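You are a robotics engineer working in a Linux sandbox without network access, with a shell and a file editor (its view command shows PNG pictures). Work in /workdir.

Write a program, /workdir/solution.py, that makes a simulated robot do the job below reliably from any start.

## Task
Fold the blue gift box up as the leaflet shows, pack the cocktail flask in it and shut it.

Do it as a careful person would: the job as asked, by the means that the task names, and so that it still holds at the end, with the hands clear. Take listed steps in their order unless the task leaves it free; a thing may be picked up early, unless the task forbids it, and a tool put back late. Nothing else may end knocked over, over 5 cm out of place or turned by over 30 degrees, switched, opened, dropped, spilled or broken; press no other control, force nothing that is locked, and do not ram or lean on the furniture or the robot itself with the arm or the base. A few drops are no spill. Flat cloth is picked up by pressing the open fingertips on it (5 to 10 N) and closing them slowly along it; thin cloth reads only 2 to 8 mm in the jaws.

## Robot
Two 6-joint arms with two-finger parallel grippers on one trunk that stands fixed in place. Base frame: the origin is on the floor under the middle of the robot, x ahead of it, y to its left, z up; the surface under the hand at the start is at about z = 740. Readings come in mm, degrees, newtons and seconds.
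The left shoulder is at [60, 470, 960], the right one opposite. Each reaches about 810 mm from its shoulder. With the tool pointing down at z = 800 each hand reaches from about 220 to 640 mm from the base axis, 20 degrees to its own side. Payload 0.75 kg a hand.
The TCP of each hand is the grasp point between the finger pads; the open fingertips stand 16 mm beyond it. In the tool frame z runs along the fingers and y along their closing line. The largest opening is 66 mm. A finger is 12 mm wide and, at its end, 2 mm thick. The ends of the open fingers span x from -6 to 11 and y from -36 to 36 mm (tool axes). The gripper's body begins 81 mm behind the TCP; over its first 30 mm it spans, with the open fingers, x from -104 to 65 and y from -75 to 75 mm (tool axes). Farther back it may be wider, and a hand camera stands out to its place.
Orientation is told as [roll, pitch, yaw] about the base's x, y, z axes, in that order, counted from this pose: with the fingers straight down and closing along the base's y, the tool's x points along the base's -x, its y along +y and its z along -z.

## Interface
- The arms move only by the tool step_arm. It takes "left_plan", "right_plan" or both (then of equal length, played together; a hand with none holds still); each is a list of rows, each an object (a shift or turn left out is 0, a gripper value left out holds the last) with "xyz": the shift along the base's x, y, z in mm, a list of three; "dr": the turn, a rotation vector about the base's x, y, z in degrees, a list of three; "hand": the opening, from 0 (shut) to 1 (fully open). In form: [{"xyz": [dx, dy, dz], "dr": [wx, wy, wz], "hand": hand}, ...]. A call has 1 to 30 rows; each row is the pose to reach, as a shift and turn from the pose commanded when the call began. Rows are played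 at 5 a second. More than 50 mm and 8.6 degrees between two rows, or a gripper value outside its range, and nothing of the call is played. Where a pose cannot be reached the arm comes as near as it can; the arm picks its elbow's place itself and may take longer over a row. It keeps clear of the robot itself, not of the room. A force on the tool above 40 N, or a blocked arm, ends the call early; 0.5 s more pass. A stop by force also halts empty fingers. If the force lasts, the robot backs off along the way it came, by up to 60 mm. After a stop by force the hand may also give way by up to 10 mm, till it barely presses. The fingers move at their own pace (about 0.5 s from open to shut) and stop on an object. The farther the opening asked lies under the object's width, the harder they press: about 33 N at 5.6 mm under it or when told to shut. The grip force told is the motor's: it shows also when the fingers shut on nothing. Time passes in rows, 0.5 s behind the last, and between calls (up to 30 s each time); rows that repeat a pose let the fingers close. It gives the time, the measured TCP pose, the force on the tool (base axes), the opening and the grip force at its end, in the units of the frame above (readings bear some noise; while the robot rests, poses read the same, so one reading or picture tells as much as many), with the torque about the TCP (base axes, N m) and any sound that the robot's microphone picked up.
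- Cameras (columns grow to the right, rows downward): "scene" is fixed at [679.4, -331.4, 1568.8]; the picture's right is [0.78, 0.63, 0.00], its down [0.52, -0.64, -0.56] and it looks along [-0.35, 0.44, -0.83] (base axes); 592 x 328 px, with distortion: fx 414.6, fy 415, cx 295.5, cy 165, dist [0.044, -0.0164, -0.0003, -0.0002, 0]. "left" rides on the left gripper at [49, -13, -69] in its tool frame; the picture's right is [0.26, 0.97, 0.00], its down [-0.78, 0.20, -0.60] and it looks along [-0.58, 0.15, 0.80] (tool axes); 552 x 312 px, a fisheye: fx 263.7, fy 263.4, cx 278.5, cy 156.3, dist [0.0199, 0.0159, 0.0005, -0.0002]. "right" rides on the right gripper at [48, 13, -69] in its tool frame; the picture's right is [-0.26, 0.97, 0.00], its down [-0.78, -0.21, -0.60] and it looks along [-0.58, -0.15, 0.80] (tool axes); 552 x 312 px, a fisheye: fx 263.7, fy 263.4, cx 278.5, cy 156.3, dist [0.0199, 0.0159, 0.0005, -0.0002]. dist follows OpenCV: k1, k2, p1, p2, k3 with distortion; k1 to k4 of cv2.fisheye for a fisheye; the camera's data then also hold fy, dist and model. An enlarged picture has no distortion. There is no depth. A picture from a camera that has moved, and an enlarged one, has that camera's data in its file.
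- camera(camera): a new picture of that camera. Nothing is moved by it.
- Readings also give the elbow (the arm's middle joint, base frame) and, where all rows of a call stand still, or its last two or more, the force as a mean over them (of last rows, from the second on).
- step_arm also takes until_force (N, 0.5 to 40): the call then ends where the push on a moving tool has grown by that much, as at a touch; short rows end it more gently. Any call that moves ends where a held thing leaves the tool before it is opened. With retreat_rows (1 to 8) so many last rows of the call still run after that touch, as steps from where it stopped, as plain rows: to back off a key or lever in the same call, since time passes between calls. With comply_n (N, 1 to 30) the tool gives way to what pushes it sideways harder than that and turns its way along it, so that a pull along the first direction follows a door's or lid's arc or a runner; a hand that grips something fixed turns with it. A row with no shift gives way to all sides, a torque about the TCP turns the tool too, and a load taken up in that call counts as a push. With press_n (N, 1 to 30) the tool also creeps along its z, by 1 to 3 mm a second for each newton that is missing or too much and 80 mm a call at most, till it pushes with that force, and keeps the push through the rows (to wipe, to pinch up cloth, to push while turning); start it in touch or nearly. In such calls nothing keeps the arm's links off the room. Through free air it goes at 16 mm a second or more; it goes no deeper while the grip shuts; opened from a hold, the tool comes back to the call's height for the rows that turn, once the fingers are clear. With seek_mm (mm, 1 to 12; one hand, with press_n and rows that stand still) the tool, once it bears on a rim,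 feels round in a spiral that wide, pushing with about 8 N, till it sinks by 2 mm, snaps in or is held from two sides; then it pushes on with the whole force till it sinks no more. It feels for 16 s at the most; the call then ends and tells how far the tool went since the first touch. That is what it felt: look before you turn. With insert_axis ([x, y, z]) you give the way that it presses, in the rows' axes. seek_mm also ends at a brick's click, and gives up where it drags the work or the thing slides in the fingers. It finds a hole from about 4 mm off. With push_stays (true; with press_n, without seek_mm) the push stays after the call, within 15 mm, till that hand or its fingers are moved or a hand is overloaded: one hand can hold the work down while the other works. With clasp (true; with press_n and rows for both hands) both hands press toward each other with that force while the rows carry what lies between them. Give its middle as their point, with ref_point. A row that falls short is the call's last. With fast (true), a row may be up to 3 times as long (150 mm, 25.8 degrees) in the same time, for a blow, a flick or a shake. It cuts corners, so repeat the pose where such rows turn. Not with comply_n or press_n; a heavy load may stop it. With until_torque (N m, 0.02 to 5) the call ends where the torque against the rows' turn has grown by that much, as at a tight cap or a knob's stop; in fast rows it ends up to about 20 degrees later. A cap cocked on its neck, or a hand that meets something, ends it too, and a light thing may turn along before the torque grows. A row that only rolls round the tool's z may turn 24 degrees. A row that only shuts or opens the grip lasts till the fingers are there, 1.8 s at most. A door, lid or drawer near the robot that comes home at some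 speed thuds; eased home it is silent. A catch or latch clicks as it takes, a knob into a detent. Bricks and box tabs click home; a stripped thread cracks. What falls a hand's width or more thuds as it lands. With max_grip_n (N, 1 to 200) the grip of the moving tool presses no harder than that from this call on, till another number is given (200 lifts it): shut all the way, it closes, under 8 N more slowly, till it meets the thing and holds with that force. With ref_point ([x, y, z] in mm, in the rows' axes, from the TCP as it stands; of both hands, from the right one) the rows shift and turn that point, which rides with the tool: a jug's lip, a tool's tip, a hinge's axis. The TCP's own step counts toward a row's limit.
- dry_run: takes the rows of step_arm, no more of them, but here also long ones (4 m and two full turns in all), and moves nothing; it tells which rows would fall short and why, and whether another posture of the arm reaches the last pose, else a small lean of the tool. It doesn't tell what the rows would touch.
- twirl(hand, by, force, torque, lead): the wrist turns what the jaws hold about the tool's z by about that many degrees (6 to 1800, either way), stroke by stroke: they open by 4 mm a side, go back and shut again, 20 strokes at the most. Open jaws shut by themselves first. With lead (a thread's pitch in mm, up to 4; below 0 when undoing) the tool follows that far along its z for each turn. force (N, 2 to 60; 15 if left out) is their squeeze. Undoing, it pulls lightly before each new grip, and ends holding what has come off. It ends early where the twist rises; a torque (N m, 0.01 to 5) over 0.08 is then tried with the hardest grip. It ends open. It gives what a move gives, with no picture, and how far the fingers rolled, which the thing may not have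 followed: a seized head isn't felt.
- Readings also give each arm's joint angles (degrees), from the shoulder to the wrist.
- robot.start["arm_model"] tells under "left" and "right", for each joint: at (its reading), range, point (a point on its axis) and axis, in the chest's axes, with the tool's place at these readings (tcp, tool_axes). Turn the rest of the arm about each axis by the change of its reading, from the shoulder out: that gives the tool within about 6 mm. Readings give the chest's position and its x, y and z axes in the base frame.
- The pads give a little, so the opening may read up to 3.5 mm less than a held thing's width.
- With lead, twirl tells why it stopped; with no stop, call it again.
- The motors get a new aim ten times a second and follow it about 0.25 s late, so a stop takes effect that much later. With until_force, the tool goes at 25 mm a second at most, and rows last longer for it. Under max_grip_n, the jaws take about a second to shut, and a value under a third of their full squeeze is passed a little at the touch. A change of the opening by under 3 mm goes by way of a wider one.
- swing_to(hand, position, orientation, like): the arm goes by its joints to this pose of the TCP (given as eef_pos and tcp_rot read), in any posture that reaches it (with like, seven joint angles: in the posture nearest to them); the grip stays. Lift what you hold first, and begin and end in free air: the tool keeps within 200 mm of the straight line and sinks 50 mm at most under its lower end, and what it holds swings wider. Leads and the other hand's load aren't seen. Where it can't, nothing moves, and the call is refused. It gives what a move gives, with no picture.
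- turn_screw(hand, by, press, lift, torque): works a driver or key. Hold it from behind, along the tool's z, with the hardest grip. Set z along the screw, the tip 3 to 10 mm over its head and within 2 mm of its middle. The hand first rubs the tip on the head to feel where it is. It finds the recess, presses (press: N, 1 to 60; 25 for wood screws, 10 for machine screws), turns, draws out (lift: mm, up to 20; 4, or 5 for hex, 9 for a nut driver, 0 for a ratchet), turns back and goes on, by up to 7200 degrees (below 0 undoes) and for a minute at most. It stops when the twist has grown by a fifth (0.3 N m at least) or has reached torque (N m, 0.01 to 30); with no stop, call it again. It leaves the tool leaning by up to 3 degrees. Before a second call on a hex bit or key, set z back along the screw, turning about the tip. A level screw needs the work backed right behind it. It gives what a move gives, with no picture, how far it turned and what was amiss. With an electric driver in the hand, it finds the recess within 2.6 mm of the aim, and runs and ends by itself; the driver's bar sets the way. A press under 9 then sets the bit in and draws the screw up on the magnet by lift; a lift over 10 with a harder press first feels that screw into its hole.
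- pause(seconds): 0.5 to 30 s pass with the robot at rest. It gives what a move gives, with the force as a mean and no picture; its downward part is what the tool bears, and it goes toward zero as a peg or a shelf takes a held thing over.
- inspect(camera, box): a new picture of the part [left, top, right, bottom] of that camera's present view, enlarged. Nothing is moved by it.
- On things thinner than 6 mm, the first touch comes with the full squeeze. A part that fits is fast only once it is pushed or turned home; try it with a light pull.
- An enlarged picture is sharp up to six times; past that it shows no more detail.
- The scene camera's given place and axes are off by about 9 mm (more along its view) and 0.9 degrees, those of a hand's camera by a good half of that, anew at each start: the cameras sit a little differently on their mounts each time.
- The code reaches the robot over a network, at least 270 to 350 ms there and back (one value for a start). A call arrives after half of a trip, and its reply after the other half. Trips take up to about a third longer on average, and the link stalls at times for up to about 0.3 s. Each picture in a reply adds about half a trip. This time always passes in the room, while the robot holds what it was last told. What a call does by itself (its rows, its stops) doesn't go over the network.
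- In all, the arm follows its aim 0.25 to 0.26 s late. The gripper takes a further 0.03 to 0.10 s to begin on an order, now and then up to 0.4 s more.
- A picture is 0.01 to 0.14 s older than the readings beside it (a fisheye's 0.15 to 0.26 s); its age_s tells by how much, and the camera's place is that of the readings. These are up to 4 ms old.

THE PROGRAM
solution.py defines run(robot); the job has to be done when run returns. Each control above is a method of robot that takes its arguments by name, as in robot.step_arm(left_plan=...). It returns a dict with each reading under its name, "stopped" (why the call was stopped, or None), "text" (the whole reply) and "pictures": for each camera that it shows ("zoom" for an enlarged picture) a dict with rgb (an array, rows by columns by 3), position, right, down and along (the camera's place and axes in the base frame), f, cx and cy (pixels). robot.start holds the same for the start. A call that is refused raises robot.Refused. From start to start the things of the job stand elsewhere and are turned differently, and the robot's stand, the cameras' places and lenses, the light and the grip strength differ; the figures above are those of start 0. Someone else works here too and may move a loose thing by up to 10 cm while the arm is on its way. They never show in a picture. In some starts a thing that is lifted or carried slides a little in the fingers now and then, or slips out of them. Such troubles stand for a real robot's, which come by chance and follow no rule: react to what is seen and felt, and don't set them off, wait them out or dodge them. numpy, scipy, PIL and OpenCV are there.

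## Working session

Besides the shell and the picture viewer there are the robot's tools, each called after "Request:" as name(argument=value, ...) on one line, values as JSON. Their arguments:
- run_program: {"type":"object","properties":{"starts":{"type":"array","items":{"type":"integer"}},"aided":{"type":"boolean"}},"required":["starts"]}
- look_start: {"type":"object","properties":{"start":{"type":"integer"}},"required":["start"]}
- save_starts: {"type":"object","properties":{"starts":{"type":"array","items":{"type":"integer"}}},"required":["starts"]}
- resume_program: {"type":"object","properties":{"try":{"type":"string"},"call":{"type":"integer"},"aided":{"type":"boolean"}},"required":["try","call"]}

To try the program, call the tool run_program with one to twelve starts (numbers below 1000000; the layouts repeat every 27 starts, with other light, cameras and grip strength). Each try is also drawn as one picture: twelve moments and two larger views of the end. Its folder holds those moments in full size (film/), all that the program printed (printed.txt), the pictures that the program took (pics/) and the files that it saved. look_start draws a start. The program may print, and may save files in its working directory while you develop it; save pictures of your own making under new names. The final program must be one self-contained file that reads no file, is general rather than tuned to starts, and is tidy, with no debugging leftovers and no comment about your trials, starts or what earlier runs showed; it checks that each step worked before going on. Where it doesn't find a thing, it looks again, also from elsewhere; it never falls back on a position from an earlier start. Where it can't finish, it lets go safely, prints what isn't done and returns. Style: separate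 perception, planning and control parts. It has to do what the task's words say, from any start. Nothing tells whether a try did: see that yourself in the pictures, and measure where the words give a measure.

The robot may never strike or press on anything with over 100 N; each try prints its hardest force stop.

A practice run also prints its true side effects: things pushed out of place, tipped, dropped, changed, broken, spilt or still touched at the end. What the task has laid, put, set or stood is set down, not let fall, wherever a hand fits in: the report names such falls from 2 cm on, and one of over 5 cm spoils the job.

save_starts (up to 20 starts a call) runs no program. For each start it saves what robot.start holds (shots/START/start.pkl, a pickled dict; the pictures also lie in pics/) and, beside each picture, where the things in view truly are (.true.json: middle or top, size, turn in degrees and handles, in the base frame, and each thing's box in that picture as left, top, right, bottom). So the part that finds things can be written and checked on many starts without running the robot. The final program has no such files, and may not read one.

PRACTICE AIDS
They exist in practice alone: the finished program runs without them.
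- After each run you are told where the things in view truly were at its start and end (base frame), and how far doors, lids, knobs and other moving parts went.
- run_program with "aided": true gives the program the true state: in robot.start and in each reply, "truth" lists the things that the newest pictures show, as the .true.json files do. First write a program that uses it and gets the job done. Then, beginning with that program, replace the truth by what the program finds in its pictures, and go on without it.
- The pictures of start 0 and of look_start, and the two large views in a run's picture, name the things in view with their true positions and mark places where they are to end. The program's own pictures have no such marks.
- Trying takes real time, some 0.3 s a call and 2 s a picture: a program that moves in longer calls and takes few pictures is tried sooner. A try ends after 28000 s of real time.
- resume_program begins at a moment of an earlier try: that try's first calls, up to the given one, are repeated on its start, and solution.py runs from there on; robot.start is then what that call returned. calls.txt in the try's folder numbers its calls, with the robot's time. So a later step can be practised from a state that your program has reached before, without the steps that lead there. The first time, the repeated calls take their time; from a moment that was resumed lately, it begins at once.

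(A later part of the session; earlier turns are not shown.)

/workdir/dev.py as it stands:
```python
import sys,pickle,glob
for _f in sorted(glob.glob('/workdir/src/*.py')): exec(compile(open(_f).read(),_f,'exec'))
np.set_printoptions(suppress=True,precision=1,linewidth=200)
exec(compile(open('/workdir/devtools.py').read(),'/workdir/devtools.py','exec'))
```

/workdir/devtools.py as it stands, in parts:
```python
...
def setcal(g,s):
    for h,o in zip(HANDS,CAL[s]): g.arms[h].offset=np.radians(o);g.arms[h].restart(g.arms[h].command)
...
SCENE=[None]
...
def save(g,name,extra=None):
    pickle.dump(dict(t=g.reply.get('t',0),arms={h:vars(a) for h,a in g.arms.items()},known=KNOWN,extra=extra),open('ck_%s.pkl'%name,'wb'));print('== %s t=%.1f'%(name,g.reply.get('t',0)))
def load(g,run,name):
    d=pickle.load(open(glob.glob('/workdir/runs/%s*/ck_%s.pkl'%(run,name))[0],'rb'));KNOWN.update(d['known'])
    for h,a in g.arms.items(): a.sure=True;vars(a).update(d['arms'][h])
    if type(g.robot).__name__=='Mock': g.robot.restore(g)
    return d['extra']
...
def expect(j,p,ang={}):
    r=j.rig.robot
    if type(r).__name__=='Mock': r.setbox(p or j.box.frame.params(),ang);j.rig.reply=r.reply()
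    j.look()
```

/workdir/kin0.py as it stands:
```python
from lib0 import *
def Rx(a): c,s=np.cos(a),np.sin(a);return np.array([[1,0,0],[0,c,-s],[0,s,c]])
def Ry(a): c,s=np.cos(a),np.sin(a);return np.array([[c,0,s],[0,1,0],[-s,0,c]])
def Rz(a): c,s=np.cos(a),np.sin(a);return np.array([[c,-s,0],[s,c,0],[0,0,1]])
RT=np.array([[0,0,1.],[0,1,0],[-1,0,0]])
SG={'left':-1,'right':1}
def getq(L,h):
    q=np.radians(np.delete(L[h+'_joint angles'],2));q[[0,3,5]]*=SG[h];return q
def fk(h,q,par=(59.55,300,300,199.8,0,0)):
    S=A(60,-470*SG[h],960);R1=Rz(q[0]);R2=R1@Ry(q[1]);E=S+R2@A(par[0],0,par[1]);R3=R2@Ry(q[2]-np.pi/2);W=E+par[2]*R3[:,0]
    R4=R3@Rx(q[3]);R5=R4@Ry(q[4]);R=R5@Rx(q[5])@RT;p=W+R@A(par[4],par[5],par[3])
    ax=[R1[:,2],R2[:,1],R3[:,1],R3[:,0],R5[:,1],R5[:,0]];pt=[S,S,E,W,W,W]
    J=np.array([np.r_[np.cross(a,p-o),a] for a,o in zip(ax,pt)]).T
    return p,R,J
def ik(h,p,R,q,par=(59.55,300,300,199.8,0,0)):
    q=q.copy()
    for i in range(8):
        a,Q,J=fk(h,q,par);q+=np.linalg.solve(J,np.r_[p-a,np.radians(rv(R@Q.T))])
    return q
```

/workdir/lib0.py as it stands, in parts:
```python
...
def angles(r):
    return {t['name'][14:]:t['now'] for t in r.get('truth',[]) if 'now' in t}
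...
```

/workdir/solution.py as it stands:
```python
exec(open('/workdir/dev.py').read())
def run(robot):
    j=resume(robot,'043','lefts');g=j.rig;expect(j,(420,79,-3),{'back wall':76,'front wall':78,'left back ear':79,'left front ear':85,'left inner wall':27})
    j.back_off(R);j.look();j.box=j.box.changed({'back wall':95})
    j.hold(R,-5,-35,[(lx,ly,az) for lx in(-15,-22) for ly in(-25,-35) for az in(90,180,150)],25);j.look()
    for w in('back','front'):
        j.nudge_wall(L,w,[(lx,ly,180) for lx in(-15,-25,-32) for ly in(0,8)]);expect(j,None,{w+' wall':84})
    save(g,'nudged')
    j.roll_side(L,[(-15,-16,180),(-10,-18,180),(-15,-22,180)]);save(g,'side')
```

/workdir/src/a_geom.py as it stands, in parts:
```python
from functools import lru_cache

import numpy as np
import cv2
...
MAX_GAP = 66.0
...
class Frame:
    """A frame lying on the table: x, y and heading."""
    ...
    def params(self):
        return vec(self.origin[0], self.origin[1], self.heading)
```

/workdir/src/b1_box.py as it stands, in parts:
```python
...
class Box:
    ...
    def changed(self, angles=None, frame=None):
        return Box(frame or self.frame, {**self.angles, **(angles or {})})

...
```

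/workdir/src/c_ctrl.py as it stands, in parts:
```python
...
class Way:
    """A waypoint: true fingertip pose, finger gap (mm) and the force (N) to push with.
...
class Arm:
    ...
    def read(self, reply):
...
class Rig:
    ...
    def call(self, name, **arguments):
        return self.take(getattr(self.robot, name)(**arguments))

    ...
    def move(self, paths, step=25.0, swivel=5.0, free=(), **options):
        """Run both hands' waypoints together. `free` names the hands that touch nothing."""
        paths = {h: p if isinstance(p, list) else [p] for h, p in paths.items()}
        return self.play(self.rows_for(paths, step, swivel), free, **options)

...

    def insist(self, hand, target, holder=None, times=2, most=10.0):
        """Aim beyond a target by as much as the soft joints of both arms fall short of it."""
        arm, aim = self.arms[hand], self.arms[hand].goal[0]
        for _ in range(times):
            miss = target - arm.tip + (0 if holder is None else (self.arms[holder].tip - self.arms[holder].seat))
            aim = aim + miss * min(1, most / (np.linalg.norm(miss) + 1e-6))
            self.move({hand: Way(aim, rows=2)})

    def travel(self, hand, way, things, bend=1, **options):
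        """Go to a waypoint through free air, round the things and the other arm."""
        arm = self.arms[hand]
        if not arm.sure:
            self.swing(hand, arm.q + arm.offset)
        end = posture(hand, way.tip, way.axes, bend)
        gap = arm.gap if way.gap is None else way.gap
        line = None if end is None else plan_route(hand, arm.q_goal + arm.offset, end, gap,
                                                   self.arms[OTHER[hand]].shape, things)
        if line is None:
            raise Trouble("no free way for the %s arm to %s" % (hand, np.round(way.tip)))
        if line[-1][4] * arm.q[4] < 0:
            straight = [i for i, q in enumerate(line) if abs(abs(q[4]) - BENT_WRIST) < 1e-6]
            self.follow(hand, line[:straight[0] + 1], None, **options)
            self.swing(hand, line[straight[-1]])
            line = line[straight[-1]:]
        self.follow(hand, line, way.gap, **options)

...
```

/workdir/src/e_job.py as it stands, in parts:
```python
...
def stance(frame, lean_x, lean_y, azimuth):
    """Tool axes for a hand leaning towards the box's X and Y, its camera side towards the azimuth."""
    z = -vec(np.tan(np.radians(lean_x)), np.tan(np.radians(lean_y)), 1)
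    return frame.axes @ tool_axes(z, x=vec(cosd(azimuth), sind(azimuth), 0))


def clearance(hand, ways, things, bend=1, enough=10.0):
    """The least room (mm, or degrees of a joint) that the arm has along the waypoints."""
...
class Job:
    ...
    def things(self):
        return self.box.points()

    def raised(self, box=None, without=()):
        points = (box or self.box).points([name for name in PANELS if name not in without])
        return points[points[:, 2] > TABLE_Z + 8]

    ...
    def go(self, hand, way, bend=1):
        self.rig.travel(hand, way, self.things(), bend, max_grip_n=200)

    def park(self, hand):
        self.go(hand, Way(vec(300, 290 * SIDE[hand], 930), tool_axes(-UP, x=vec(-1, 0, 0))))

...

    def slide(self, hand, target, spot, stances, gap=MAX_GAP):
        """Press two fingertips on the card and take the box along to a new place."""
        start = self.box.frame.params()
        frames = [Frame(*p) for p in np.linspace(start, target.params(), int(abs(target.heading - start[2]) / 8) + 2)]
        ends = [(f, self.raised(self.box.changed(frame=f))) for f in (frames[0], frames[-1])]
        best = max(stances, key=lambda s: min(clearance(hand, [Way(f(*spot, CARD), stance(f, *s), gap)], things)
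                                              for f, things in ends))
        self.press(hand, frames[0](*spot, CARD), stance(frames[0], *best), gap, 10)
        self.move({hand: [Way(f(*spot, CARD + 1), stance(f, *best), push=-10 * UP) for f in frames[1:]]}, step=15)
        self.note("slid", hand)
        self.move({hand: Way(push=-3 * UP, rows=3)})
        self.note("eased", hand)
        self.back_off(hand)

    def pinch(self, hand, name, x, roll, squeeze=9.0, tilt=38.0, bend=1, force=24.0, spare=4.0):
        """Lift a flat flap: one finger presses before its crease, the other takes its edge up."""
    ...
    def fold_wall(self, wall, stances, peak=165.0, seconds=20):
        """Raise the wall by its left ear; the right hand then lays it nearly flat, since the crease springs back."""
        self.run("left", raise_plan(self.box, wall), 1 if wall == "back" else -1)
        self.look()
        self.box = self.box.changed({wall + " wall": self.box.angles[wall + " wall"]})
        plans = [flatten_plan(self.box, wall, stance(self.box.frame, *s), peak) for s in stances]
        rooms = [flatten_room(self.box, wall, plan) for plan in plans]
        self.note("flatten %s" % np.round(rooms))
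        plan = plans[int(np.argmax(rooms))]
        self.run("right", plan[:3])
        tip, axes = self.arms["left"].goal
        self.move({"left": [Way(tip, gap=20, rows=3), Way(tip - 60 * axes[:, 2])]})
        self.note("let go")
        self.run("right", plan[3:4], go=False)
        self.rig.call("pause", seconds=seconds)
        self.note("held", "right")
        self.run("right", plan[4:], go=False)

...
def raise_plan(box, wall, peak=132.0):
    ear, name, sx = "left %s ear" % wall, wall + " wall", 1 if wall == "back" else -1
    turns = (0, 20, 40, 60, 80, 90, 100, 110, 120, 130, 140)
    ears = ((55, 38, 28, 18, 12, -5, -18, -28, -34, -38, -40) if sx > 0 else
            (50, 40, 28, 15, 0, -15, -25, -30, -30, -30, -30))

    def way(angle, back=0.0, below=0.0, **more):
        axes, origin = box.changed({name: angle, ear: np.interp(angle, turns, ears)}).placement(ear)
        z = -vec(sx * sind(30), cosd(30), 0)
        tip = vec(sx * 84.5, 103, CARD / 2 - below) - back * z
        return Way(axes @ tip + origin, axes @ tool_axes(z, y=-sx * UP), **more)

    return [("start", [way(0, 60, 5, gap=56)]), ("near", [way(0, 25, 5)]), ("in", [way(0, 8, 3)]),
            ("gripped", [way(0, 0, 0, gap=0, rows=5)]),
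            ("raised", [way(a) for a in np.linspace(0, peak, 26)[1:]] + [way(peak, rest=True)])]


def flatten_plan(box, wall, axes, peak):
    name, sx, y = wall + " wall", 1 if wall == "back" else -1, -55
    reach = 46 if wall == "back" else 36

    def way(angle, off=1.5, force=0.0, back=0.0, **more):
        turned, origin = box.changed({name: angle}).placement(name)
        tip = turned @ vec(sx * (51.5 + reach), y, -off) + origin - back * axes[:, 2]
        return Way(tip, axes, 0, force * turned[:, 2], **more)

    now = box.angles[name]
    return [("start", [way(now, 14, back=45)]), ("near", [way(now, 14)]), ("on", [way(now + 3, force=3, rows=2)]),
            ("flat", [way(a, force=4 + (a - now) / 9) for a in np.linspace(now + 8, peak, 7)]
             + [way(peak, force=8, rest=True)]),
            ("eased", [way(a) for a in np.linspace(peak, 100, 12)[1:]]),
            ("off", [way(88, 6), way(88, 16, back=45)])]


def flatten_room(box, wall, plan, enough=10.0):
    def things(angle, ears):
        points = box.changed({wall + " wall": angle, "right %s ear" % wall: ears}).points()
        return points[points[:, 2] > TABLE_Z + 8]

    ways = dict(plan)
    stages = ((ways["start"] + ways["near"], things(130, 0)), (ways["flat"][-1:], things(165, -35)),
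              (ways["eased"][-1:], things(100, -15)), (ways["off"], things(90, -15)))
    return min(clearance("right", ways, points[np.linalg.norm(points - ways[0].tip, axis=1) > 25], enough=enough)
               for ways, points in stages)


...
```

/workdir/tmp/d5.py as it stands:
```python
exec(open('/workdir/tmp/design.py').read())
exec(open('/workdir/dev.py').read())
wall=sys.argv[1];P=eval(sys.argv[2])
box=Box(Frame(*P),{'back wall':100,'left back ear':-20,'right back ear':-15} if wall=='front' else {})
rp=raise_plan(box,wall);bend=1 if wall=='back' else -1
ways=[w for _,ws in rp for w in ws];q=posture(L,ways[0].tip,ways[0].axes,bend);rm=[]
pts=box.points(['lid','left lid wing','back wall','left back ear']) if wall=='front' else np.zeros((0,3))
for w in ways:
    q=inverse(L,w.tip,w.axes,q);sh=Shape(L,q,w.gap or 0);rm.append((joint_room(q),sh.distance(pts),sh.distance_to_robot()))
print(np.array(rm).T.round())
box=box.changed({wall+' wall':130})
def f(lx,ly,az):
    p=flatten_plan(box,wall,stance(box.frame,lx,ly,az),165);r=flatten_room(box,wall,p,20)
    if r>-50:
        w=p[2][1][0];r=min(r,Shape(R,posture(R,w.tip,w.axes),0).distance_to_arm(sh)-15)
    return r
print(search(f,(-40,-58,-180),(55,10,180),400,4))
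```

```bash
cd /workdir && python - <<'E'
import json
for s in (0,9):
  for t in json.load(open('shots/%d/pics/000_scene.true.json'%s))['things']:
    if 'flask' in t['name'] or 'leaflet' in t['name'] or t['name']=='blue gift box': print(t)
E
cat tmp/maps.py; cat runs/032_start9/solution.py | head -20; cat vis0.py | head -150
```

```text
{'name': 'blue gift box', 'centre': [323.0, 154.0, 741.0], 'size': [176.0, 103.0, 3.0], 'yaw': -82.0, 'tilt': 0, 'foot_top_z': [740.0, 743.0], 'box': [270, 122, 341, 189]}
{'name': 'cocktail flask', 'centre': [499.0, -77.0, 752.0], 'size': [125.0, 52.0, 23.0], 'yaw': 152.0, 'tilt': 0, 'foot_top_z': [740.0, 763.0], 'box': [288, 237, 329, 299]}
{'name': 'leaflet', 'centre': [484.0, 506.0, 873.0], 'size': [420.0, 193.0, 265.0], 'yaw': -38.0, 'tilt': 0, 'foot_top_z': [740.0, 1005.0], 'box': [375, -3, 546, 171]}
{'name': 'blue gift box', 'centre': [314.0, 98.0, 741.0], 'size': [176.0, 103.0, 3.0], 'yaw': -86.0, 'tilt': 0, 'foot_top_z': [740.0, 743.0], 'box': [240, 210, 330, 284]}
{'name': 'cocktail flask', 'centre': [482.0, -138.0, 752.0], 'size': [125.0, 52.0, 23.0], 'yaw': -127.0, 'tilt': 0, 'foot_top_z': [740.0, 763.0], 'box': [396, 226, 434, 283]}
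import sys;sys.path.insert(0,'.')
from vis0 import *
ims=[]
for s in range(27):
    d=pickle.load(open(f'shots/{s}/start.pkl','rb'));c=d['pictures']['scene']
    S=.27;gx=np.arange(900,0,-1/S);gy=np.arange(650,-500,-1/S);GX,GY=np.meshgrid(gx,gy,indexing='ij')
    uv=proj(c,(np.dstack([GX,GY,GX*0+740])-c['position'])@camR(c)).astype('f4')
    im=cv2.remap(c['rgb'][...,::-1].copy(),uv[...,0],uv[...,1],cv2.INTER_LINEAR);im=cv2.convertScaleAbs(im,alpha=1.3)
    px=lambda x,y:(int((650-y)*S),int((900-x)*S))
    for y in(470,-470): cv2.circle(im,px(60,y),int(600*S),(0,0,255),1)
    cv2.drawMarker(im,px(350,0),(0,255,255),0,8);cv2.line(im,px(180,600),px(180,-500),(255,255,255),1)
    cv2.putText(im,str(s),(5,20),0,.7,(0,255,255),2);ims.append(im)
ims+=[ims[0]*0]*3
cv2.imwrite('tmp/a.png',np.vstack([np.hstack(ims[i:i+6]) for i in range(0,30,6)]))
exec(open('/workdir/tmp/explib.py').read())
def run(robot):
    g=Rig(robot);setcal(g,9);B=tframe(robot.start);SCENE[0]=robot.start['pictures']['scene']
    g.swing(L,*g.arms[L].pose);g.swing(R,*g.arms[R].pose)
    g.move({R:Way(vec(330,-250,980))},free=[R])
    Hinge(g,L,(72,85),(0,1)).pinch(46.5,9)
    b=tbx(g.reply);n='left back ear'
    G=lambda th,w,**k:grip(b.changed({'back wall':th,n:w}),n,1,30,-1,**k)
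    go(g,L,G(0,55,back=60,off=5,gap=56))
    hold(g,R,b.frame(-20,-55,0),40,b.frame.dir(0,-1,0));b=tbx(g.reply)
    g.move({L:G(0,55,back=30,off=5)},free=[L]);g.move({L:G(0,55,back=8,off=3)},step=10);lg(g,L,'in')
    g.move({L:[G(0,55,gap=30,rows=2),G(0,55,gap=0,rows=4)]});lg(g,L,'grip');save(g,'grip')
    path=[(0,55),(20,52),(45,45),(70,25),(90,0),(100,-20),(110,-40)]
    for a,c in zip(path,path[1:]):
        g.move({L:[G(*p) for p in np.linspace(a,c,5)[1:]]},swivel=6);lg(g,L,c)
    g.move({L:[G(*c,gap=40,rows=2),G(*c,back=70)]});lg(g,L,'off');save(g,'off')
    zoom(g,B(0,0,20),200)
from kin0 import *
from scipy.optimize import least_squares
from scipy.ndimage import map_coordinates
HALF=[(246.7,0),(246.7,52),(245,60),(240.5,66.5),(234,70.7),(226,72),(202.5,72),(202.5,77.5),(195.5,78.5),(181,118.5),(147.5,118.5),(124.5,105.5),(116,98.5),(110,91),(106,84),(104.8,77.5),
 (102.8,77.5),(102.8,85),(100.5,85.5),(99,107),(84.5,131.5),(59,131.5),(55,127.5),(55,86),(52,86),(53,95),(53,139.4),(48.7,140),(45.5,194),(10,194),(8.5,196.5),(-8.5,196.5),(-10,194),(-45.5,194),(-48.7,140),(-53,139.4),(-53,95),(-52,86),(-55,86),(-55,127.5),(-59,131.5),(-84.5,131.5),(-99,107),(-100.5,85.5),(-102,85),(-102,10.7),(-96.5,9.2),(-92.7,5.3),(-91.3,0)]
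OUT=np.array(HALF+[(x,-y) for x,y in HALF[-2:0:-1]],float)
def sample(poly,step=5,minlen=8):
    P=[];N=[]
    for a,b in zip(poly,np.roll(poly,-1,0)):
        L=np.linalg.norm(b-a)
        if L<minlen: continue
        n=max(1,int((L-3)/step));t=(np.arange(n)+.5)/n*(L-3)/L+1.5/L
        P+=list(a+t[:,None]*(b-a));N+=[A(b[1]-a[1],a[0]-b[0])/L]*n
    return np.array(P),np.array(N)
def camR(c): 
    R=np.stack([c['right'],c['down'],c['along']],1);u,_,v=np.linalg.svd(R);return u@v
def proj(c,Pc):
    x,y,z=Pc[...,0],Pc[...,1],Pc[...,2];m=c.get('model')
    if m=='fisheye':
        r=np.hypot(x,y)+1e-9;t=np.arctan2(r,z);k=c['dist'];s=t*(1+k[0]*t**2+k[1]*t**4+k[2]*t**6+k[3]*t**8)/r;u,v=x*s,y*s
    else:
        z=np.maximum(z,1e-3);u,v=x/z,y/z
        if m=='radial':
            k=c['dist'];r=np.minimum(u*u+v*v,1.5);s=1+k[0]*r+k[1]*r*r+k[4]*r**3;u,v=u*s+2*k[2]*u*v+k[3]*(r+2*u*u),v*s+k[2]*(r+2*v*v)+2*k[3]*u*v
    return np.stack([c['cx']+c['f']*u,c['cy']+c.get('fy',c['f'])*v],-1)
def blueness(rgb):
    f=cv2.GaussianBlur(rgb.astype('f4'),(0,0),.7);return (f[...,2]-f[...,0])/(f[...,2]+f[...,0]+20),f.max(2)
def edges(c,S,R,t,P,N,rad):
    uv=proj(c,(P-t)@R);n=proj(c,(P+N-t)@R)-uv
    T=np.c_[-N[:,1],N[:,0],N[:,2]];tg=proj(c,(P+T-t)@R)-uv;tg/=np.linalg.norm(tg,axis=1)[:,None]+1e-9
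    n=n-tg*(n*tg).sum(1)[:,None];n/=np.linalg.norm(n,axis=1)[:,None]+1e-9
    o=np.arange(-rad-4,rad+4.1,.5);q=uv[:,None]+o[None,:,None]*n[:,None]
    s=map_coordinates(S,[q[...,1],q[...,0]],order=1,cval=0)
    a,b=s[:,:-12],s[:,12:]
    sc=np.minimum(a-.06,-b-.04);g=(s[:,4:-8]-s[:,8:-4])*(sc>0)*np.exp(-.5*(o[6:-6]/(rad*1.0))**2)
    k=g.argmax(1);i=np.arange(len(P));ok=g[i,k]>.05
    k2=np.clip(k[:,None]+np.arange(0,13),0,len(o)-1);w=s[i[:,None],k2];fr=np.clip((w-w[:,-1:])/(w[:,:1]-w[:,-1:]+1e-6),0,1)
    d=o[k]+(fr.sum(1)-.5)*.5
    return ok,uv+d[:,None]*n,n
def fitcam(c,B,rads=(40,30,20,12,8,5,3,3)):
    S,V=blueness(c['rgb']);S=S*(V>.35*np.percentile(V,90))
    p,n=sample(OUT);P=np.c_[p,np.full(len(p),2.)]@B.R.T+B.c;N=np.c_[n,0*n[:,0]]@B.R.T
    R0_,t0=camR(c),np.array(c['position']);x=np.zeros(6)
    for rad in rads:
        ok,e,nn=edges(c,S,Rv(x[3:])@R0_,t0+x[:3],P,N,rad)
        if ok.sum()<15: return None
        f=lambda x:np.r_[((proj(c,(P[ok]-t0-x[:3])@(Rv(x[3:])@R0_))-e[ok])*nn[ok]).sum(1),x[:3]/(20 if rad<10 else 3),x[3:]/6]
        r=least_squares(f,x,loss='soft_l1' if rad>10 else 'cauchy',f_scale=max(.6,rad/8));x=r.x
    res=r.fun[:-6];cov=np.linalg.inv(r.jac.T@r.jac)*.25
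    return x,(abs(res)<1).sum(),ok.sum(),np.median(abs(res)),np.sqrt(np.diag(cov)),(p[ok],res,e[ok],nn[ok])
def draw(c,B,x):
    im=cv2.resize(c['rgb'][...,::-1],None,fx=2,fy=2);p,n=sample(OUT,2,0);P=np.c_[p,np.full(len(p),2.)]@B.R.T+B.c
    for u in proj(c,(P-c['position']-x[:3])@(Rv(x[3:])@camR(c)))*2+.5:
        if abs(u).max()<3000: cv2.circle(im,(int(u[0]),int(u[1])),1,(0,0,255),-1)
    return im
def truthframe(T):
    T={t['name'][14:]:t for t in T if t['name'].startswith('blue')}
    M={'':(0,0),'back wall':(77,0),'front wall':(-76.8,0),'lid':(152.3,0),'tuck flap':(224.3,0)}
    for s,n in((1,'left '),(-1,'right ')):
        for k,v in{'back ear':(75.6,107.15),'front ear':(-75.7,107.15),'inner wall':(0,170.9),'lid wing':(153.4,95.25),'outer wall':(0,114.05),'wall top':(0,142.9)}.items(): M[n+k]=(v[0],s*v[1])
    a=np.array([M[k] for k in M if k in T]);b=np.array([T[k]['centre'][:2] for k in M if k in T])
    z=((b-b.mean(0))@[1,1j]*np.conj((a-a.mean(0))@[1,1j])).sum();th=np.degrees(np.angle(z))
    return Frame(b.mean(0)-Rv([0,0,th])[:2,:2]@a.mean(0),th)
```

View /workdir/tmp/m0.png

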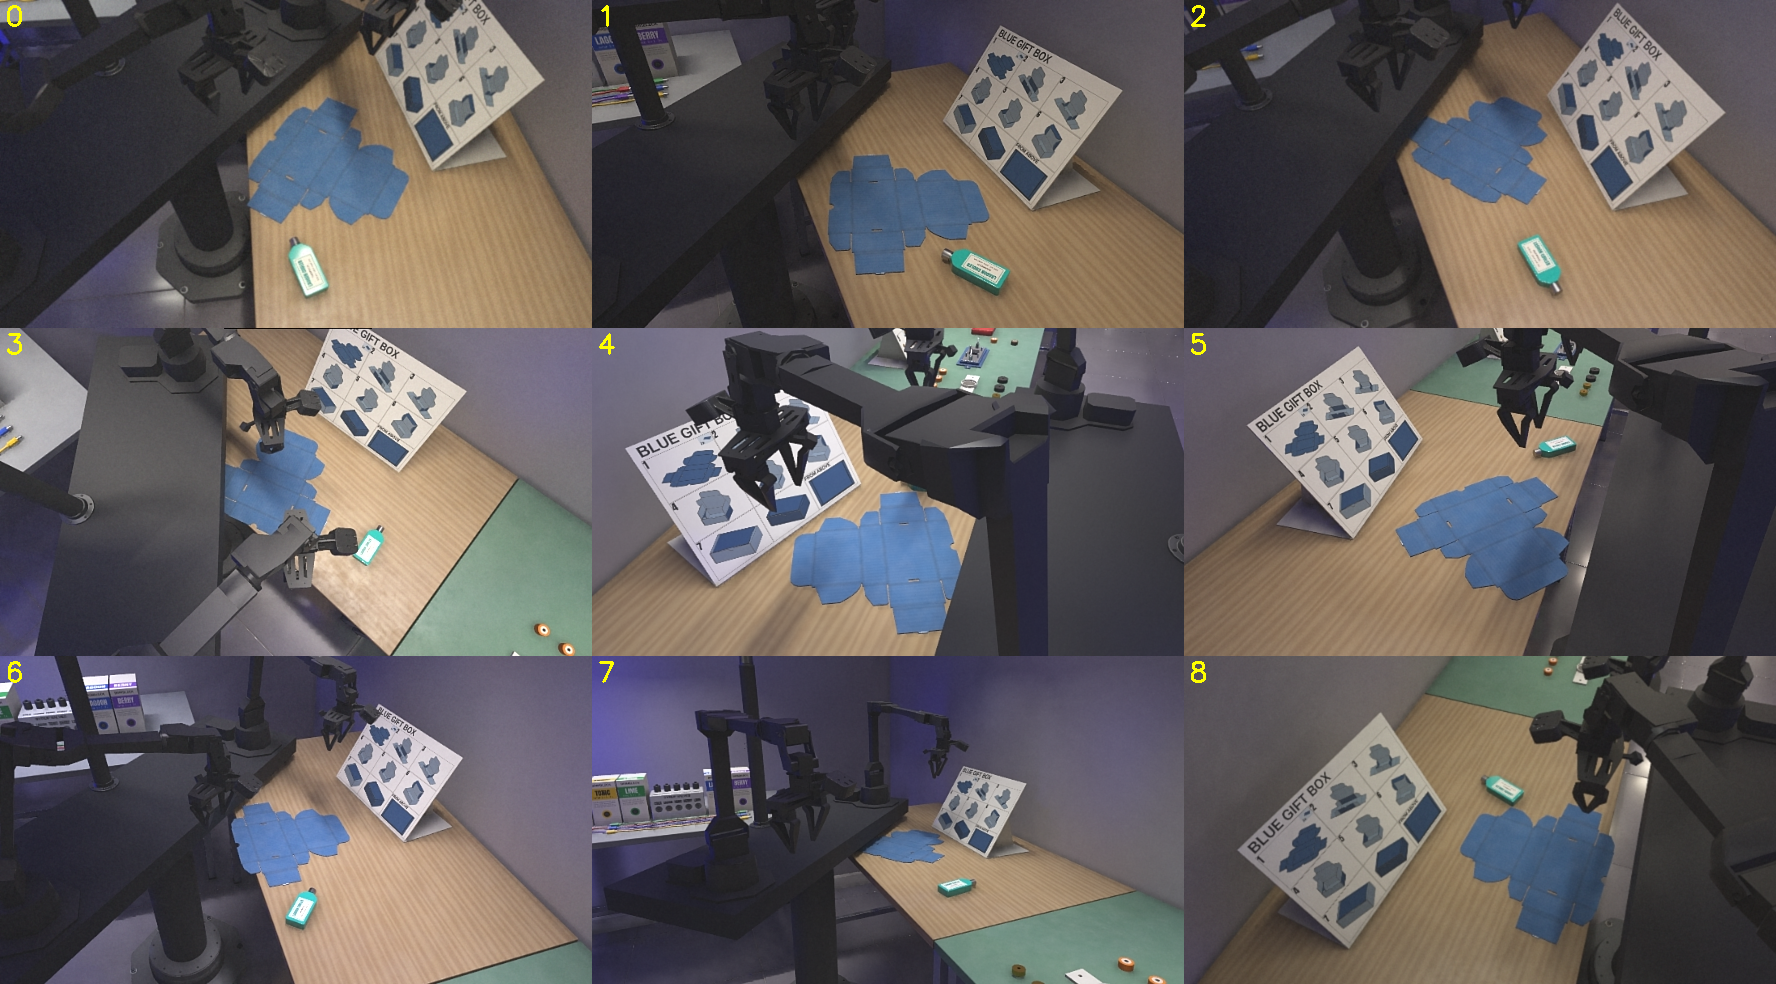

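```bash
cd /workdir && python - <<'E'
s=open('src/e_job.py').read()
s=s.replace("(55, 38, 28, 18, 12, -5, -18, -28, -34, -38, -40)","(55, 38, 28, 18, 12, -5, -22, -38, -48, -55, -60)")
s=s.replace("axis=1) > 25]","axis=1) > 35]")
s=s.replace('''    def slide(self''','''    def carry_flask(self, hand, start, end):
        """Take the flask across its width and set it down elsewhere on the table."""
        def way(frame, lean, flip, z, gap, **more):
            return Way(frame(-10, 0, z), stance(frame, lean, 0, flip), gap, **more)

        def room(lean, flip, turned):
            goal = Frame(*end.origin[:2], end.heading + turned)
            return min(clearance(hand, [way(f, lean, flip, z, 66) for z in (5, 70)], self.raised(), enough=25)
                       for f in (start, goal)) - abs(lean) / 10

        lean, flip, turned = max(product((0, -15, 15, -30, 30), (0, 180), (0, 180)), key=lambda o: room(*o))
        end = Frame(*end.origin[:2], end.heading + turned)
        self.go(hand, way(start, lean, flip, 70, MAX_GAP))
        self.move({hand: way(start, lean, flip, 30, MAX_GAP)}, free=[hand])
        self.move({hand: [way(start, lean, flip, 7, MAX_GAP), way(start, lean, flip, 7, 0, rows=4)]})
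        self.note("flask gripped", hand)
        self.move({hand: way(start, lean, flip, 80, 0)})
        self.go(hand, way(end, lean, flip, 80, None))
        self.move({hand: [way(end, lean, flip, 20, 0), way(end, lean, flip, 6, 0, rows=3)]})
        self.move({hand: [way(end, lean, flip, 6, MAX_GAP, rows=3), way(end, lean, flip, 70, MAX_GAP)]})

    def slide(self''')
open('src/e_job.py','w').write(s)
s=open('src/a_geom.py').read()
s=s.replace("from functools import lru_cache\n","from functools import lru_cache\nfrom itertools import product\n")
open('src/a_geom.py','w').write(s)
E
cat >> devtools.py <<'E'
def tflask(r):
    for t in r.get('truth',[]):
        if t['name']=='cocktail flask': return Frame(*t['centre'][:2],t['yaw'])
def begin(robot,st):
    j=Job(robot);setcal(j.rig,st);SCENE[0]=robot.start['pictures']['scene'];j.look();return j
def moveto(j,P,hand=L,spot=(0,186),st=[(0,0,90),(0,0,-90)],tol=6):
    for i in range(2):
        if np.abs((j.box.frame.params()-P)*(1,1,2)).max()<tol: break
        j.slide(hand,Frame(*P),spot,st);expect(j,P);j.note('moved')
E
cat > solution.py <<'E'
exec(open('/workdir/dev.py').read())
def run(robot):
    j=begin(robot,9);g=j.rig
    j.carry_flask(R,tflask(robot.start),Frame(590,-110,33));print(tflask(g.reply).params());j.park(R)
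    j.pinch(L,'left back ear',72,-1,tilt=42);expect(j,None,{'left back ear':25});save(g,'p1')
    j.fold_wall('back',[(37,-40,116),(34,-36,-68),(30,-30,111)]);expect(j,None,{'back wall':95,'left back ear':-20});j.park(R);save(g,'back')
    moveto(j,(412,100,-15));save(g,'p2')
    j.pinch(L,'left front ear',-72,-1,tilt=45);expect(j,None,{'left front ear':25});save(g,'pinch')
    j.fold_wall('front',[(-16,-5,142),(-18,-15,153),(-21,-25,160)]);expect(j,None,{'front wall':95});j.park(R);save(g,'front')
E
python - <<'E'
s=open('/workdir/src/e_job.py').read()
s=s.replace('''        self.box = self.box.changed({wall + " wall": self.box.angles[wall + " wall"]})
''','''        self.box = self.box.changed({wall + " wall": max(self.box.angles[wall + " wall"], 125)})
''')
open('/workdir/src/e_job.py','w').write(s)
E
python mock.py 9 2>&1 | cut -c1-160 | grep -v "^tilt" | tail -50
```

```text
flask gripped [ 159.9 -238.     6.9] e[-0.1 -0.  -0.1] 0.0 F[0. 0. 0.] g0.0 box 314 98 741 h4 t0 
[ 482. -138. -127.]
down -4.5 [ 62.9 113.5 -13.5] e[ -9.1  11.  -14.9] 2.9 F[0. 0. 0.] g66.0 
shut 8.6 0 [ 62.7 113.6 -13.7] e[ -9.3  11.7 -15.1] 2.9 F[0. 0. 0.] g40.0 
let go  
== p1 t=32.5
near [ 97.  111.8  31.1] e[ 0. -0.  0.] 0.0 F[0. 0. 0.] g56.0 lbe=25 
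in [ 88.5 101.7  20.2] e[ 0. -0.  0.] 0.0 F[0. 0. 0.] g56.0 
gripped [84.5 95.3 16.3] e[ 0. -0.  0.] 0.0 F[0. 0. 0.] g0.0 
raised [40.4 95.1 36. ] e[-0.1  0.1 -0. ] 0.0 F[0. 0. 0.] g0.0 
flatten [-99. -99. -99.]  
near [ 37.8 -55.   48. ] e[-0.  -0.  -0.1] 0.0 F[0. 0. 0.] g0.0 
on [ 16.8 -53.7  34.7] e[-8.7  1.3 -4.9] 1.3 F[0. 0. 0.] g0.0 
let go  
flat [ -2.8 -61.3  -2.2] e[-10.6  -6.3 -18.5] 3.0 F[0. 0. 0.] g0.0 
held [ -2.8 -61.3  -2.2] e[-10.6  -6.3 -18.5] 3.0 F[0. 0. 0.] g0.0 
eased [ 46.5 -55.   47.3] e[0. 0. 0.] 0.0 F[0. 0. 0.] g0.0 
Traceback (most recent call last):
  File "/workdir/mock.py", line 49, in <module>
    m=Mock(st);runpy.run_path(sys.argv[2] if len(sys.argv)>2 else '/workdir/solution.py')['run'](m);print('MOCK done: %d calls %.0f s'%(m.n,m.t))
               ~~~~~~~~~~~~~~~~~~~~~~~~~~~~~~~~~~~~~~~~~~~~~~~~~~~~~~~~~~~~~~~~~~~~~~~~~~~~~~~~~^^^
  File "/workdir/solution.py", line 6, in run
    j.fold_wall('back',[(37,-40,116),(34,-36,-68),(30,-30,111)]);expect(j,None,{'back wall':95,'left back ear':-20});j.park(R);save(g,'back')
    ~~~~~~~~~~~^^^^^^^^^^^^^^^^^^^^^^^^^^^^^^^^^^^^^^^^^^^^^^^^^
  File "/workdir/src/e_job.py", line 151, in fold_wall
    self.run("right", plan[4:], go=False)
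    ~~~~~~~~^^^^^^^^^^^^^^^^^^^^^^^^^^^^^
  File "/workdir/src/e_job.py", line 173, in run
    self.move({hand: ways}, step=12, free=[hand] * (name == "near"))
    ~~~~~~~~~^^^^^^^^^^^^^^^^^^^^^^^^^^^^^^^^^^^^^^^^^^^^^^^^^^^^^^^
  File "/workdir/src/c_ctrl.py", line 164, in move
    return self.play(self.rows_for(paths, step, swivel), free, **options)
           ~~~~~~~~~^^^^^^^^^^^^^^^^^^^^^^^^^^^^^^^^^^^^^^^^^^^^^^^^^^^^^
  File "/workdir/devtools.py", line 30, in _rmove
    r=_move(g,*a,**k)
  File "/workdir/src/c_ctrl.py", line 169, in play
    commands = [arm.commands(rows[arm.hand], arm.hand in free) for arm in arms]
                ~~~~~~~~~~~~^^^^^^^^^^^^^^^^^^^^^^^^^^^^^^^^^^
  File "/workdir/src/c_ctrl.py", line 90, in commands
    q = self.joints_for(tip, axes, last) if joints is None else joints - self.offset
        ~~~~~~~~~~~~~~~^^^^^^^^^^^^^^^^^
  File "/workdir/src/c_ctrl.py", line 83, in joints_for
    raise Trouble("the %s arm cannot reach %s" % (self.hand, np.round(tip)))
<run_path>.Trouble: the right arm cannot reach [391.  37. 799.]
```

```bash
cd /workdir && python - <<'E'
s=open('/workdir/src/e_job.py').read()
s=s.replace('''("flat", [way(a, force=4 + (a - now) / 9) for a in np.linspace(now + 8, peak, 7)]
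             + [way(peak, force=8, rest=True)]),
            ("eased", [way(a) for a in np.linspace(peak, 100, 12)[1:]]),
            ("off", [way(88, 6), way(88, 16, back=45)])]''','''("flat", [way(a, force=3.5) for a in np.linspace(now + 8, peak, 7)] + [way(peak, force=3.5, rest=True)]),
            ("eased", [way(a) for a in np.linspace(peak, 100, 12)[1:]]),
            ("off", [way(96, 5), way(96, 5, back=60)])]''')
s=s.replace('(ways["off"], things(90, -15))','(ways["off"], things(96, -15))')
s=s.replace('else -1, -55','else -1, -62')
s=s.replace('''        self.rig.call("pause", seconds=seconds)
''','''        self.rig.insist("right", plan[3][1][-1].tip, push=plan[3][1][-1].push[:3])
        self.note("insisted", "right")
        self.rig.call("pause", seconds=seconds)
''')
open('/workdir/src/e_job.py','w').write(s)
s=open('/workdir/src/c_ctrl.py').read()
a=s.index('    def insist');b=s.index('    def travel')
s=s[:a]+'''    def insist(self, hand, target, push=(0, 0, 0), times=2, most=8.0):
        """Aim beyond a target by as much as the soft joints fall short of it."""
        arm = self.arms[hand]
        for _ in range(times):
            miss = target - arm.tip
            aim = arm.goal[0] + miss * min(1, most / (np.linalg.norm(miss) + 1e-6))
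            self.move({hand: Way(aim, push=push, rest=True, rows=2)})

'''+s[b:]
open('/workdir/src/c_ctrl.py','w').write(s)
E
sed -i 's/^print(np.array(rm).T.round())/print(np.array(rm).min(0).round())/' tmp/d5.py
(python tmp/d5.py back "(320,105,4)" & python tmp/d5.py front "(420,90,-10)"; wait)
```

```text
[-1. 60. 79.]
[(2.4, array([  34.,  -41., -176.])), (2.1, array([ 29., -34., -68.])), (1.5, array([ 29., -35.,  99.])), (0.9, array([  30.,  -35., -132.]))]
[ 14.  38. -16.]
[(13.2, array([ -25.,   -8., -107.])), (13.1, array([ -28.,   -8., -128.])), (12.8, array([-31., -15., 174.])), (12.6, array([-25.,  -7., 117.]))]
```

```bash
cd /workdir && sed -i "s/\[(37,-40,116),(34,-36,-68),(30,-30,111)\]/list(product((24,30,35),(-34,-42),(-68,100,180)))/; s/\[(-16,-5,142),(-18,-15,153),(-21,-25,160)\]/[(-25,-8,-107),(-30,-15,174),(-25,-8,117)]/" solution.py && python mock.py 9 2>&1 | cut -c1-160 | grep  "^flatten\|MOCK\|Trouble\|Error\|=="
```

```text
== p1 t=32.5
flatten [ -1.  -1.  -4.  -2.  -4.  -5.   2.   2.   0.   0.  -2.  -1. -99. -99. -99.   1.  -0.   2.]  
== back t=97.1
== p2 t=111.1
== pinch t=124.2
flatten [1. 1. 1.]  
== front t=189.9
MOCK done: 69 calls 190 s
```

Request:
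run_program(starts=[9], aided=true)

```text
start 9: the program crashed; ended at 173 s after 64 calls; force stops 0; side effects: none; picture: runs/050_start9/film.png
truly, at the start (base frame, mm): blue gift box middle [314.0, 98.0, 741.0], turned -86.0 degrees; cocktail flask middle [482.0, -138.0, 752.0], turned -127.0 degrees; blue gift box inside top [318.0, 98.0, 743.0], turned -86.0 degrees; blue gift box right inner wall middle [324.0, -73.0, 741.0], turned to 0.0 degrees (shut 90.0, open 0.0); blue gift box right wall top middle [322.0, -45.0, 741.0], turned to -0.0 degrees (shut 90.0, open 0.0); blue gift box right outer wall middle [321.0, -16.0, 741.0], turned to -0.0 degrees (shut 90.0, open 0.0); blue gift box left outer wall middle [307.0, 212.0, 741.0], turned to -0.0 degrees (shut 90.0, open 0.0); blue gift box right back ear middle [396.0, -5.0, 741.0], turned to 0.0 degrees (shut 90.0, open 0.0); blue gift box back wall middle [391.0, 102.0, 741.0], turned to -0.0 degrees (shut 90.0, open 0.0); blue gift box left back ear middle [382.0, 209.0, 741.0], turned to 0.0 degrees (shut 90.0, open 0.0); blue gift box left wall top middle [305.0, 240.0, 741.0], turned to -0.0 degrees (shut 90.0, open 0.0); blue gift box front wall middle [237.0, 93.0, 741.0], turned to 0.0 degrees (shut 90.0, open 0.0); blue gift box left front ear middle [231.0, 200.0, 741.0], turned to -0.0 degrees (shut 90.0, open 0.0); blue gift box right front ear middle [245.0, -14.0, 741.0], turned to -0.0 degrees (shut 90.0, open 0.0); blue gift box left inner wall middle [303.0, 268.0, 741.0], turned to 0.0 degrees (shut 90.0, open 0.0); blue gift box lid middle [466.0, 107.0, 741.0], turned to -0.0 degrees (shut 90.0, open 0.0)
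truly, at the end (base frame, mm): blue gift box middle [399.0, 100.0, 742.0], turned -108.0 degrees; cocktail flask middle [594.0, -107.0, 752.0], turned -146.0 degrees; blue gift box inside top [402.0, 99.0, 744.0], turned -108.0 degrees; blue gift box left front ear middle [359.0, 223.0, 753.0], turned to 26.1 degrees (shut 90.0, open 0.0); blue gift box left wall top middle [443.0, 236.0, 743.0], turned to 0.3 degrees (shut 90.0, open 0.0); blue gift box left outer wall middle [434.0, 208.0, 743.0], turned to 0.1 degrees (shut 90.0, open 0.0); blue gift box left inner wall middle [452.0, 262.0, 744.0], turned to 0.5 degrees (shut 90.0, open 0.0); blue gift box front wall middle [326.0, 124.0, 742.0], turned to 0.6 degrees (shut 90.0, open 0.0); blue gift box left back ear middle [496.0, 180.0, 762.0], turned to -16.0 degrees (shut 90.0, open 0.0); blue gift box left lid wing middle [520.0, 160.0, 834.0], turned to 1.0 degrees (shut 90.0, open 0.0); blue gift box back wall middle [458.0, 80.0, 765.0], turned to 63.3 degrees (shut 90.0, open 0.0); blue gift box right front ear middle [293.0, 21.0, 742.0], turned to 0.3 degrees (shut 90.0, open 0.0); blue gift box lid middle [491.0, 69.0, 832.0], turned to -0.4 degrees (shut 90.0, open 0.0); blue gift box right outer wall middle [363.0, -9.0, 742.0], turned to 0.3 degrees (shut 90.0, open 0.0); blue gift box right inner wall middle [346.0, -63.0, 742.0], turned to 0.0 degrees (shut 90.0, open 0.0); blue gift box tuck flap middle [522.0, 58.0, 896.0], turned to 0.0 degrees (shut 90.0, open 0.0)
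truly, parts that move: blue gift box right inner wall turns from 90 (shut) to 0 (open) degrees: 0 at the start, 0 to 0 on the way, 0 at the end; blue gift box right wall top turns from 90 (shut) to 0 (open) degrees: -0 at the start, -0 to -0 on the way, 0 at the end; blue gift box right outer wall turns from 90 (shut) to 0 (open) degrees: -0 at the start, -0 to 0.3 on the way, 0.3 at the end; blue gift box left outer wall turns from 90 (shut) to 0 (open) degrees: -0 at the start, -1.1 to 0.9 on the way, 0.1 at the end; blue gift box right back ear turns from 90 (shut) to 0 (open) degrees: 0 at the start, 0 to 0.2 on the way, 0.2 at the end; blue gift box back wall turns from 90 (shut) to 0 (open) degrees: -0 at the start, -0 to 127.6 on the way, 63.3 at the end; blue gift box left back ear turns from 90 (shut) to 0 (open) degrees: 0 at the start, -50.2 to 54.6 on the way, -16 at the end; blue gift box left wall top turns from 90 (shut) to 0 (open) degrees: -0 at the start, -0 to 0.3 on the way, 0.3 at the end
slid [  0.  183.5   3.3] e[ -3.9 -10.8  -0.7] 1.1 F[-13.  -2.  21.] g64.7 bw=63 lbe=-14 box 388 100 742 h-21 t0 
eased [ -0.3 183.2   3.3] e[-0.8 -9.1 -0.7] 1.2 F[-4. -2.  9.] g65.5 box 391 100 742 h-21 t0 
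moved  box 393 103 742 h-21 t0 
slid [ -1.6 187.8   3.3] e[-1.4 -1.2 -0.7] 1.2 F[ 8. -0.  6.] g65.8 lbe=-15 box 400 101 742 h-19 t0 
eased [ -1.8 188.4   3.4] e[-1.4 -0.6 -0.6] 0.2 F[ 5. -1. -2.] g65.8 
moved  
== p2 t=137.9
down -13.6 [-71.  103.8   1.4] e[0.4 1.8 0. ] 0.2 F[ 2.  0. 25.] g65.8 box 400 101 742 h-19 t1 
shut -13.2 7 [-71.  101.4   1.8] e[ 0.2 -0.1  0.4] 0.3 F[ 1. -2. 20.] g60.2 lbe=-16 
tilt 3 -12.9 [-70.8 101.5   4.2] e[ 0.3  0.4 -0.4] 0.1 F[-6.  3. 26.] g59.9 lfe=7 
tilt 10 -12.9 [-70.8 101.    7.8] e[ 0.4  0.4 -0.3] 0.9 F[-6.  6. 27.] g59.4 lfe=15 
tilt 18 -12.6 [-70.8 100.   11.5] e[ 0.5  0.6 -0.6] 1.7 F[-4.  5. 27.] g58.5 lfe=24 
tilt 28 -12.6 [-70.5  97.6  16.4] e[ 0.7  0.7 -0.2] 2.3 F[-3.  6. 29.] g57.1 lfe=36 
tilt 40 -12.4 [-70.3  93.7  20.9] e[ 1.   0.7 -0.3] 2.6 F[-3.  7. 30.] g54.6 lfe=51 
tilt 45 -11.9 [-70.   92.   22.4] e[1.2 1.6 0.3] 2.8 F[-1.  4. 29.] g52.9 lfe=57 
let go  lfe=26 box 399 100 742 h-18 t0 
== pinch t=166.1
Traceback (most recent call last):
  File "solution.py", line 9, in run
    j.fold_wall('front',[(-25,-8,-107),(-30,-15,174),(-25,-8,117)]);expect(j,None,{'front wall':95});j.park(R);save(g,'front')
    ~~~~~~~~~~~^^^^^^^^^^^^^^^^^^^^^^^^^^^^^^^^^^^^^^^^^^^^^^^^^^^^
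  File "/workdir/src/e_job.py", line 137, in fold_wall
    self.run("left", raise_plan(self.box, wall), 1 if wall == "back" else -1)
    ~~~~~~~~^^^^^^^^^^^^^^^^^^^^^^^^^^^^^^^^^^^^^^^^^^^^^^^^^^^^^^^^^^^^^^^^^
  File "/workdir/src/e_job.py", line 173, in run
    self.go(hand, plan[0][1][0], bend)
    ~~~~~~~^^^^^^^^^^^^^^^^^^^^^^^^^^^
  File "/workdir/src/e_job.py", line 46, in go
    self.rig.travel(hand, way, self.things(), bend, max_grip_n=200)
    ~~~~~~~~~~~~~~~^^^^^^^^^^^^^^^^^^^^^^^^^^^^^^^^^^^^^^^^^^^^^^^^
  File "/workdir/src/c_ctrl.py", line 217, in travel
    self.follow(hand, line, way.gap, **options)
    ~~~~~~~~~~~^^^^^^^^^^^^^^^^^^^^^^^^^^^^^^^^
  File "/workdir/src/c_ctrl.py", line 223, in follow
    raise Trouble("the %s arm was stopped on its way" % hand)
<run_path>.Trouble: the left arm was stopped on its way
```

```bash
cd /workdir && cut -c1-200 runs/050_start9/printed.txt | head -32 | grep -v "^tilt"; tail -5 runs/050_start9/calls.txt | cut -c1-300; tail -3 runs/050_start9/texts.txt | cut -c1-400
```

```text
flask gripped [ 158.9 -236.1    7.6] e[-1.3  1.7  0.6] 0.5 F[-7. -4.  2.] g51.5 box 314 98 741 h4 t0 
[ 594. -107. -146.]
down -14.8 [ 71.3 103.2   1.5] e[-0.7  0.7  0.1] 0.2 F[ 2. -1. 25.] g66.1 box 314 98 742 h4 t0 
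shut -14.4 8 [ 71.5 100.4   1.6] e[-0.8 -1.1  0.2] 0.2 F[ 1. -0. 23.] g60.5 box 313 98 742 h4 t0 
let go  lbe=25 box 315 94 742 h3 t0 
== p1 t=47.9
near [ 97.7 111.   29.8] e[ 0.7 -0.8 -1.3] 1.0 F[ 1. -1.  4.] g55.7 
in [ 89.2 102.4  19.6] e[ 0.7  0.7 -0.6] 0.5 F[1. 0. 6.] g55.7 
gripped [ 89.5 104.3  22.9] e[4.4 1.9 6.6] 1.9 F[ 2.  4. 18.] g3.4 lbe=45 box 315 87 742 h3 t0 
raised [ 50.  102.2  43.3] e[ 4.7 -2.5  7.3] 0.8 F[2. 1. 7.] g2.0 bw=127 lbe=-50 box 302 88 742 h-2 t0 
flatten [-1. -1. -4. -2. -4. -5.  2.  2.  1.  0. -2. -1.  4.  4.  4.  1. -0.  3.]  
near [ 37.5 -62.5  46.1] e[-1.1 -0.6 -1.5] 0.7 F[-3. -5.  4.] g0.0 lbe=-49 box 300 89 742 h-3 t0 
on [ 28.8 -63.3  37.3] e[-1.4 -1.  -1.3] 0.7 F[10. 11. -3.] g0.0 bw=128 box 298 90 741 h-4 t0 
let go  bw=88 lbe=-23 box 274 96 742 h-9 t0 
flat [ 59.5 -75.3   9.3] e[-2.7 -5.6 -7. ] 1.7 F[1. 1. 0.] g0.0 bw=77 box 264 109 741 h-14 t0 
insisted [ 63.  -75.   15.6] e[-2.4 -5.8 -7.7] 1.3 F[-2. -7.  0.] g0.0 bw=76 box 263 113 741 h-13 t0 
held [ 64.  -74.6  16.5] e[-2.  -4.9 -6.8] 1.3 F[-0. -1. -0.] g0.0 box 263 114 742 h-14 t0 
eased [102.3 -68.2  44.8] e[ 0.5 -1.2 -2.5] 0.4 F[ -7. -12.   3.] g0.0 bw=74 
off [144.7 -88.3  86.2] e[ 0.9 -0.4 -4.8] 0.6 F[ 0.  1. -5.] g0.0 
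== back t=116.4
slid [  0.  183.5   3.3] e[ -3.9 -10.8  -0.7] 1.1 F[-13.  -2.  21.] g64.7 bw=63 lbe=-14 box 388 100 742 h-21 t0 
eased [ -0.3 183.2   3.3] e[-0.8 -9.1 -0.7] 1.2 F[-4. -2.  9.] g65.5 box 391 100 742 h-21 t0 
moved  box 393 103 742 h-21 t0 
slid [ -1.6 187.8   3.3] e[-1.4 -1.2 -0.7] 1.2 F[ 8. -0.  6.] g65.8 lbe=-15 box 400 101 742 h-19 t0 
eased [ -1.8 188.4   3.4] e[-1.4 -0.6 -0.6] 0.2 F[ 5. -1. -2.] g65.8 
moved  
60 163.6 s step_arm
61 166.1 s step_arm
62 168.6 s step_arm
63 170.7 s swing_to
64 173.0 s step_arm
['t: 163.6', "left joints allow a turn about the tool's z of: [50.0, -290.0]"]
['t: 166.1', "left joints allow a turn about the tool's z of: [30.0, -310.0]"]
['t: 168.6', "left joints allow a turn about the tool's z of: [60.0, -280.0]"]
```

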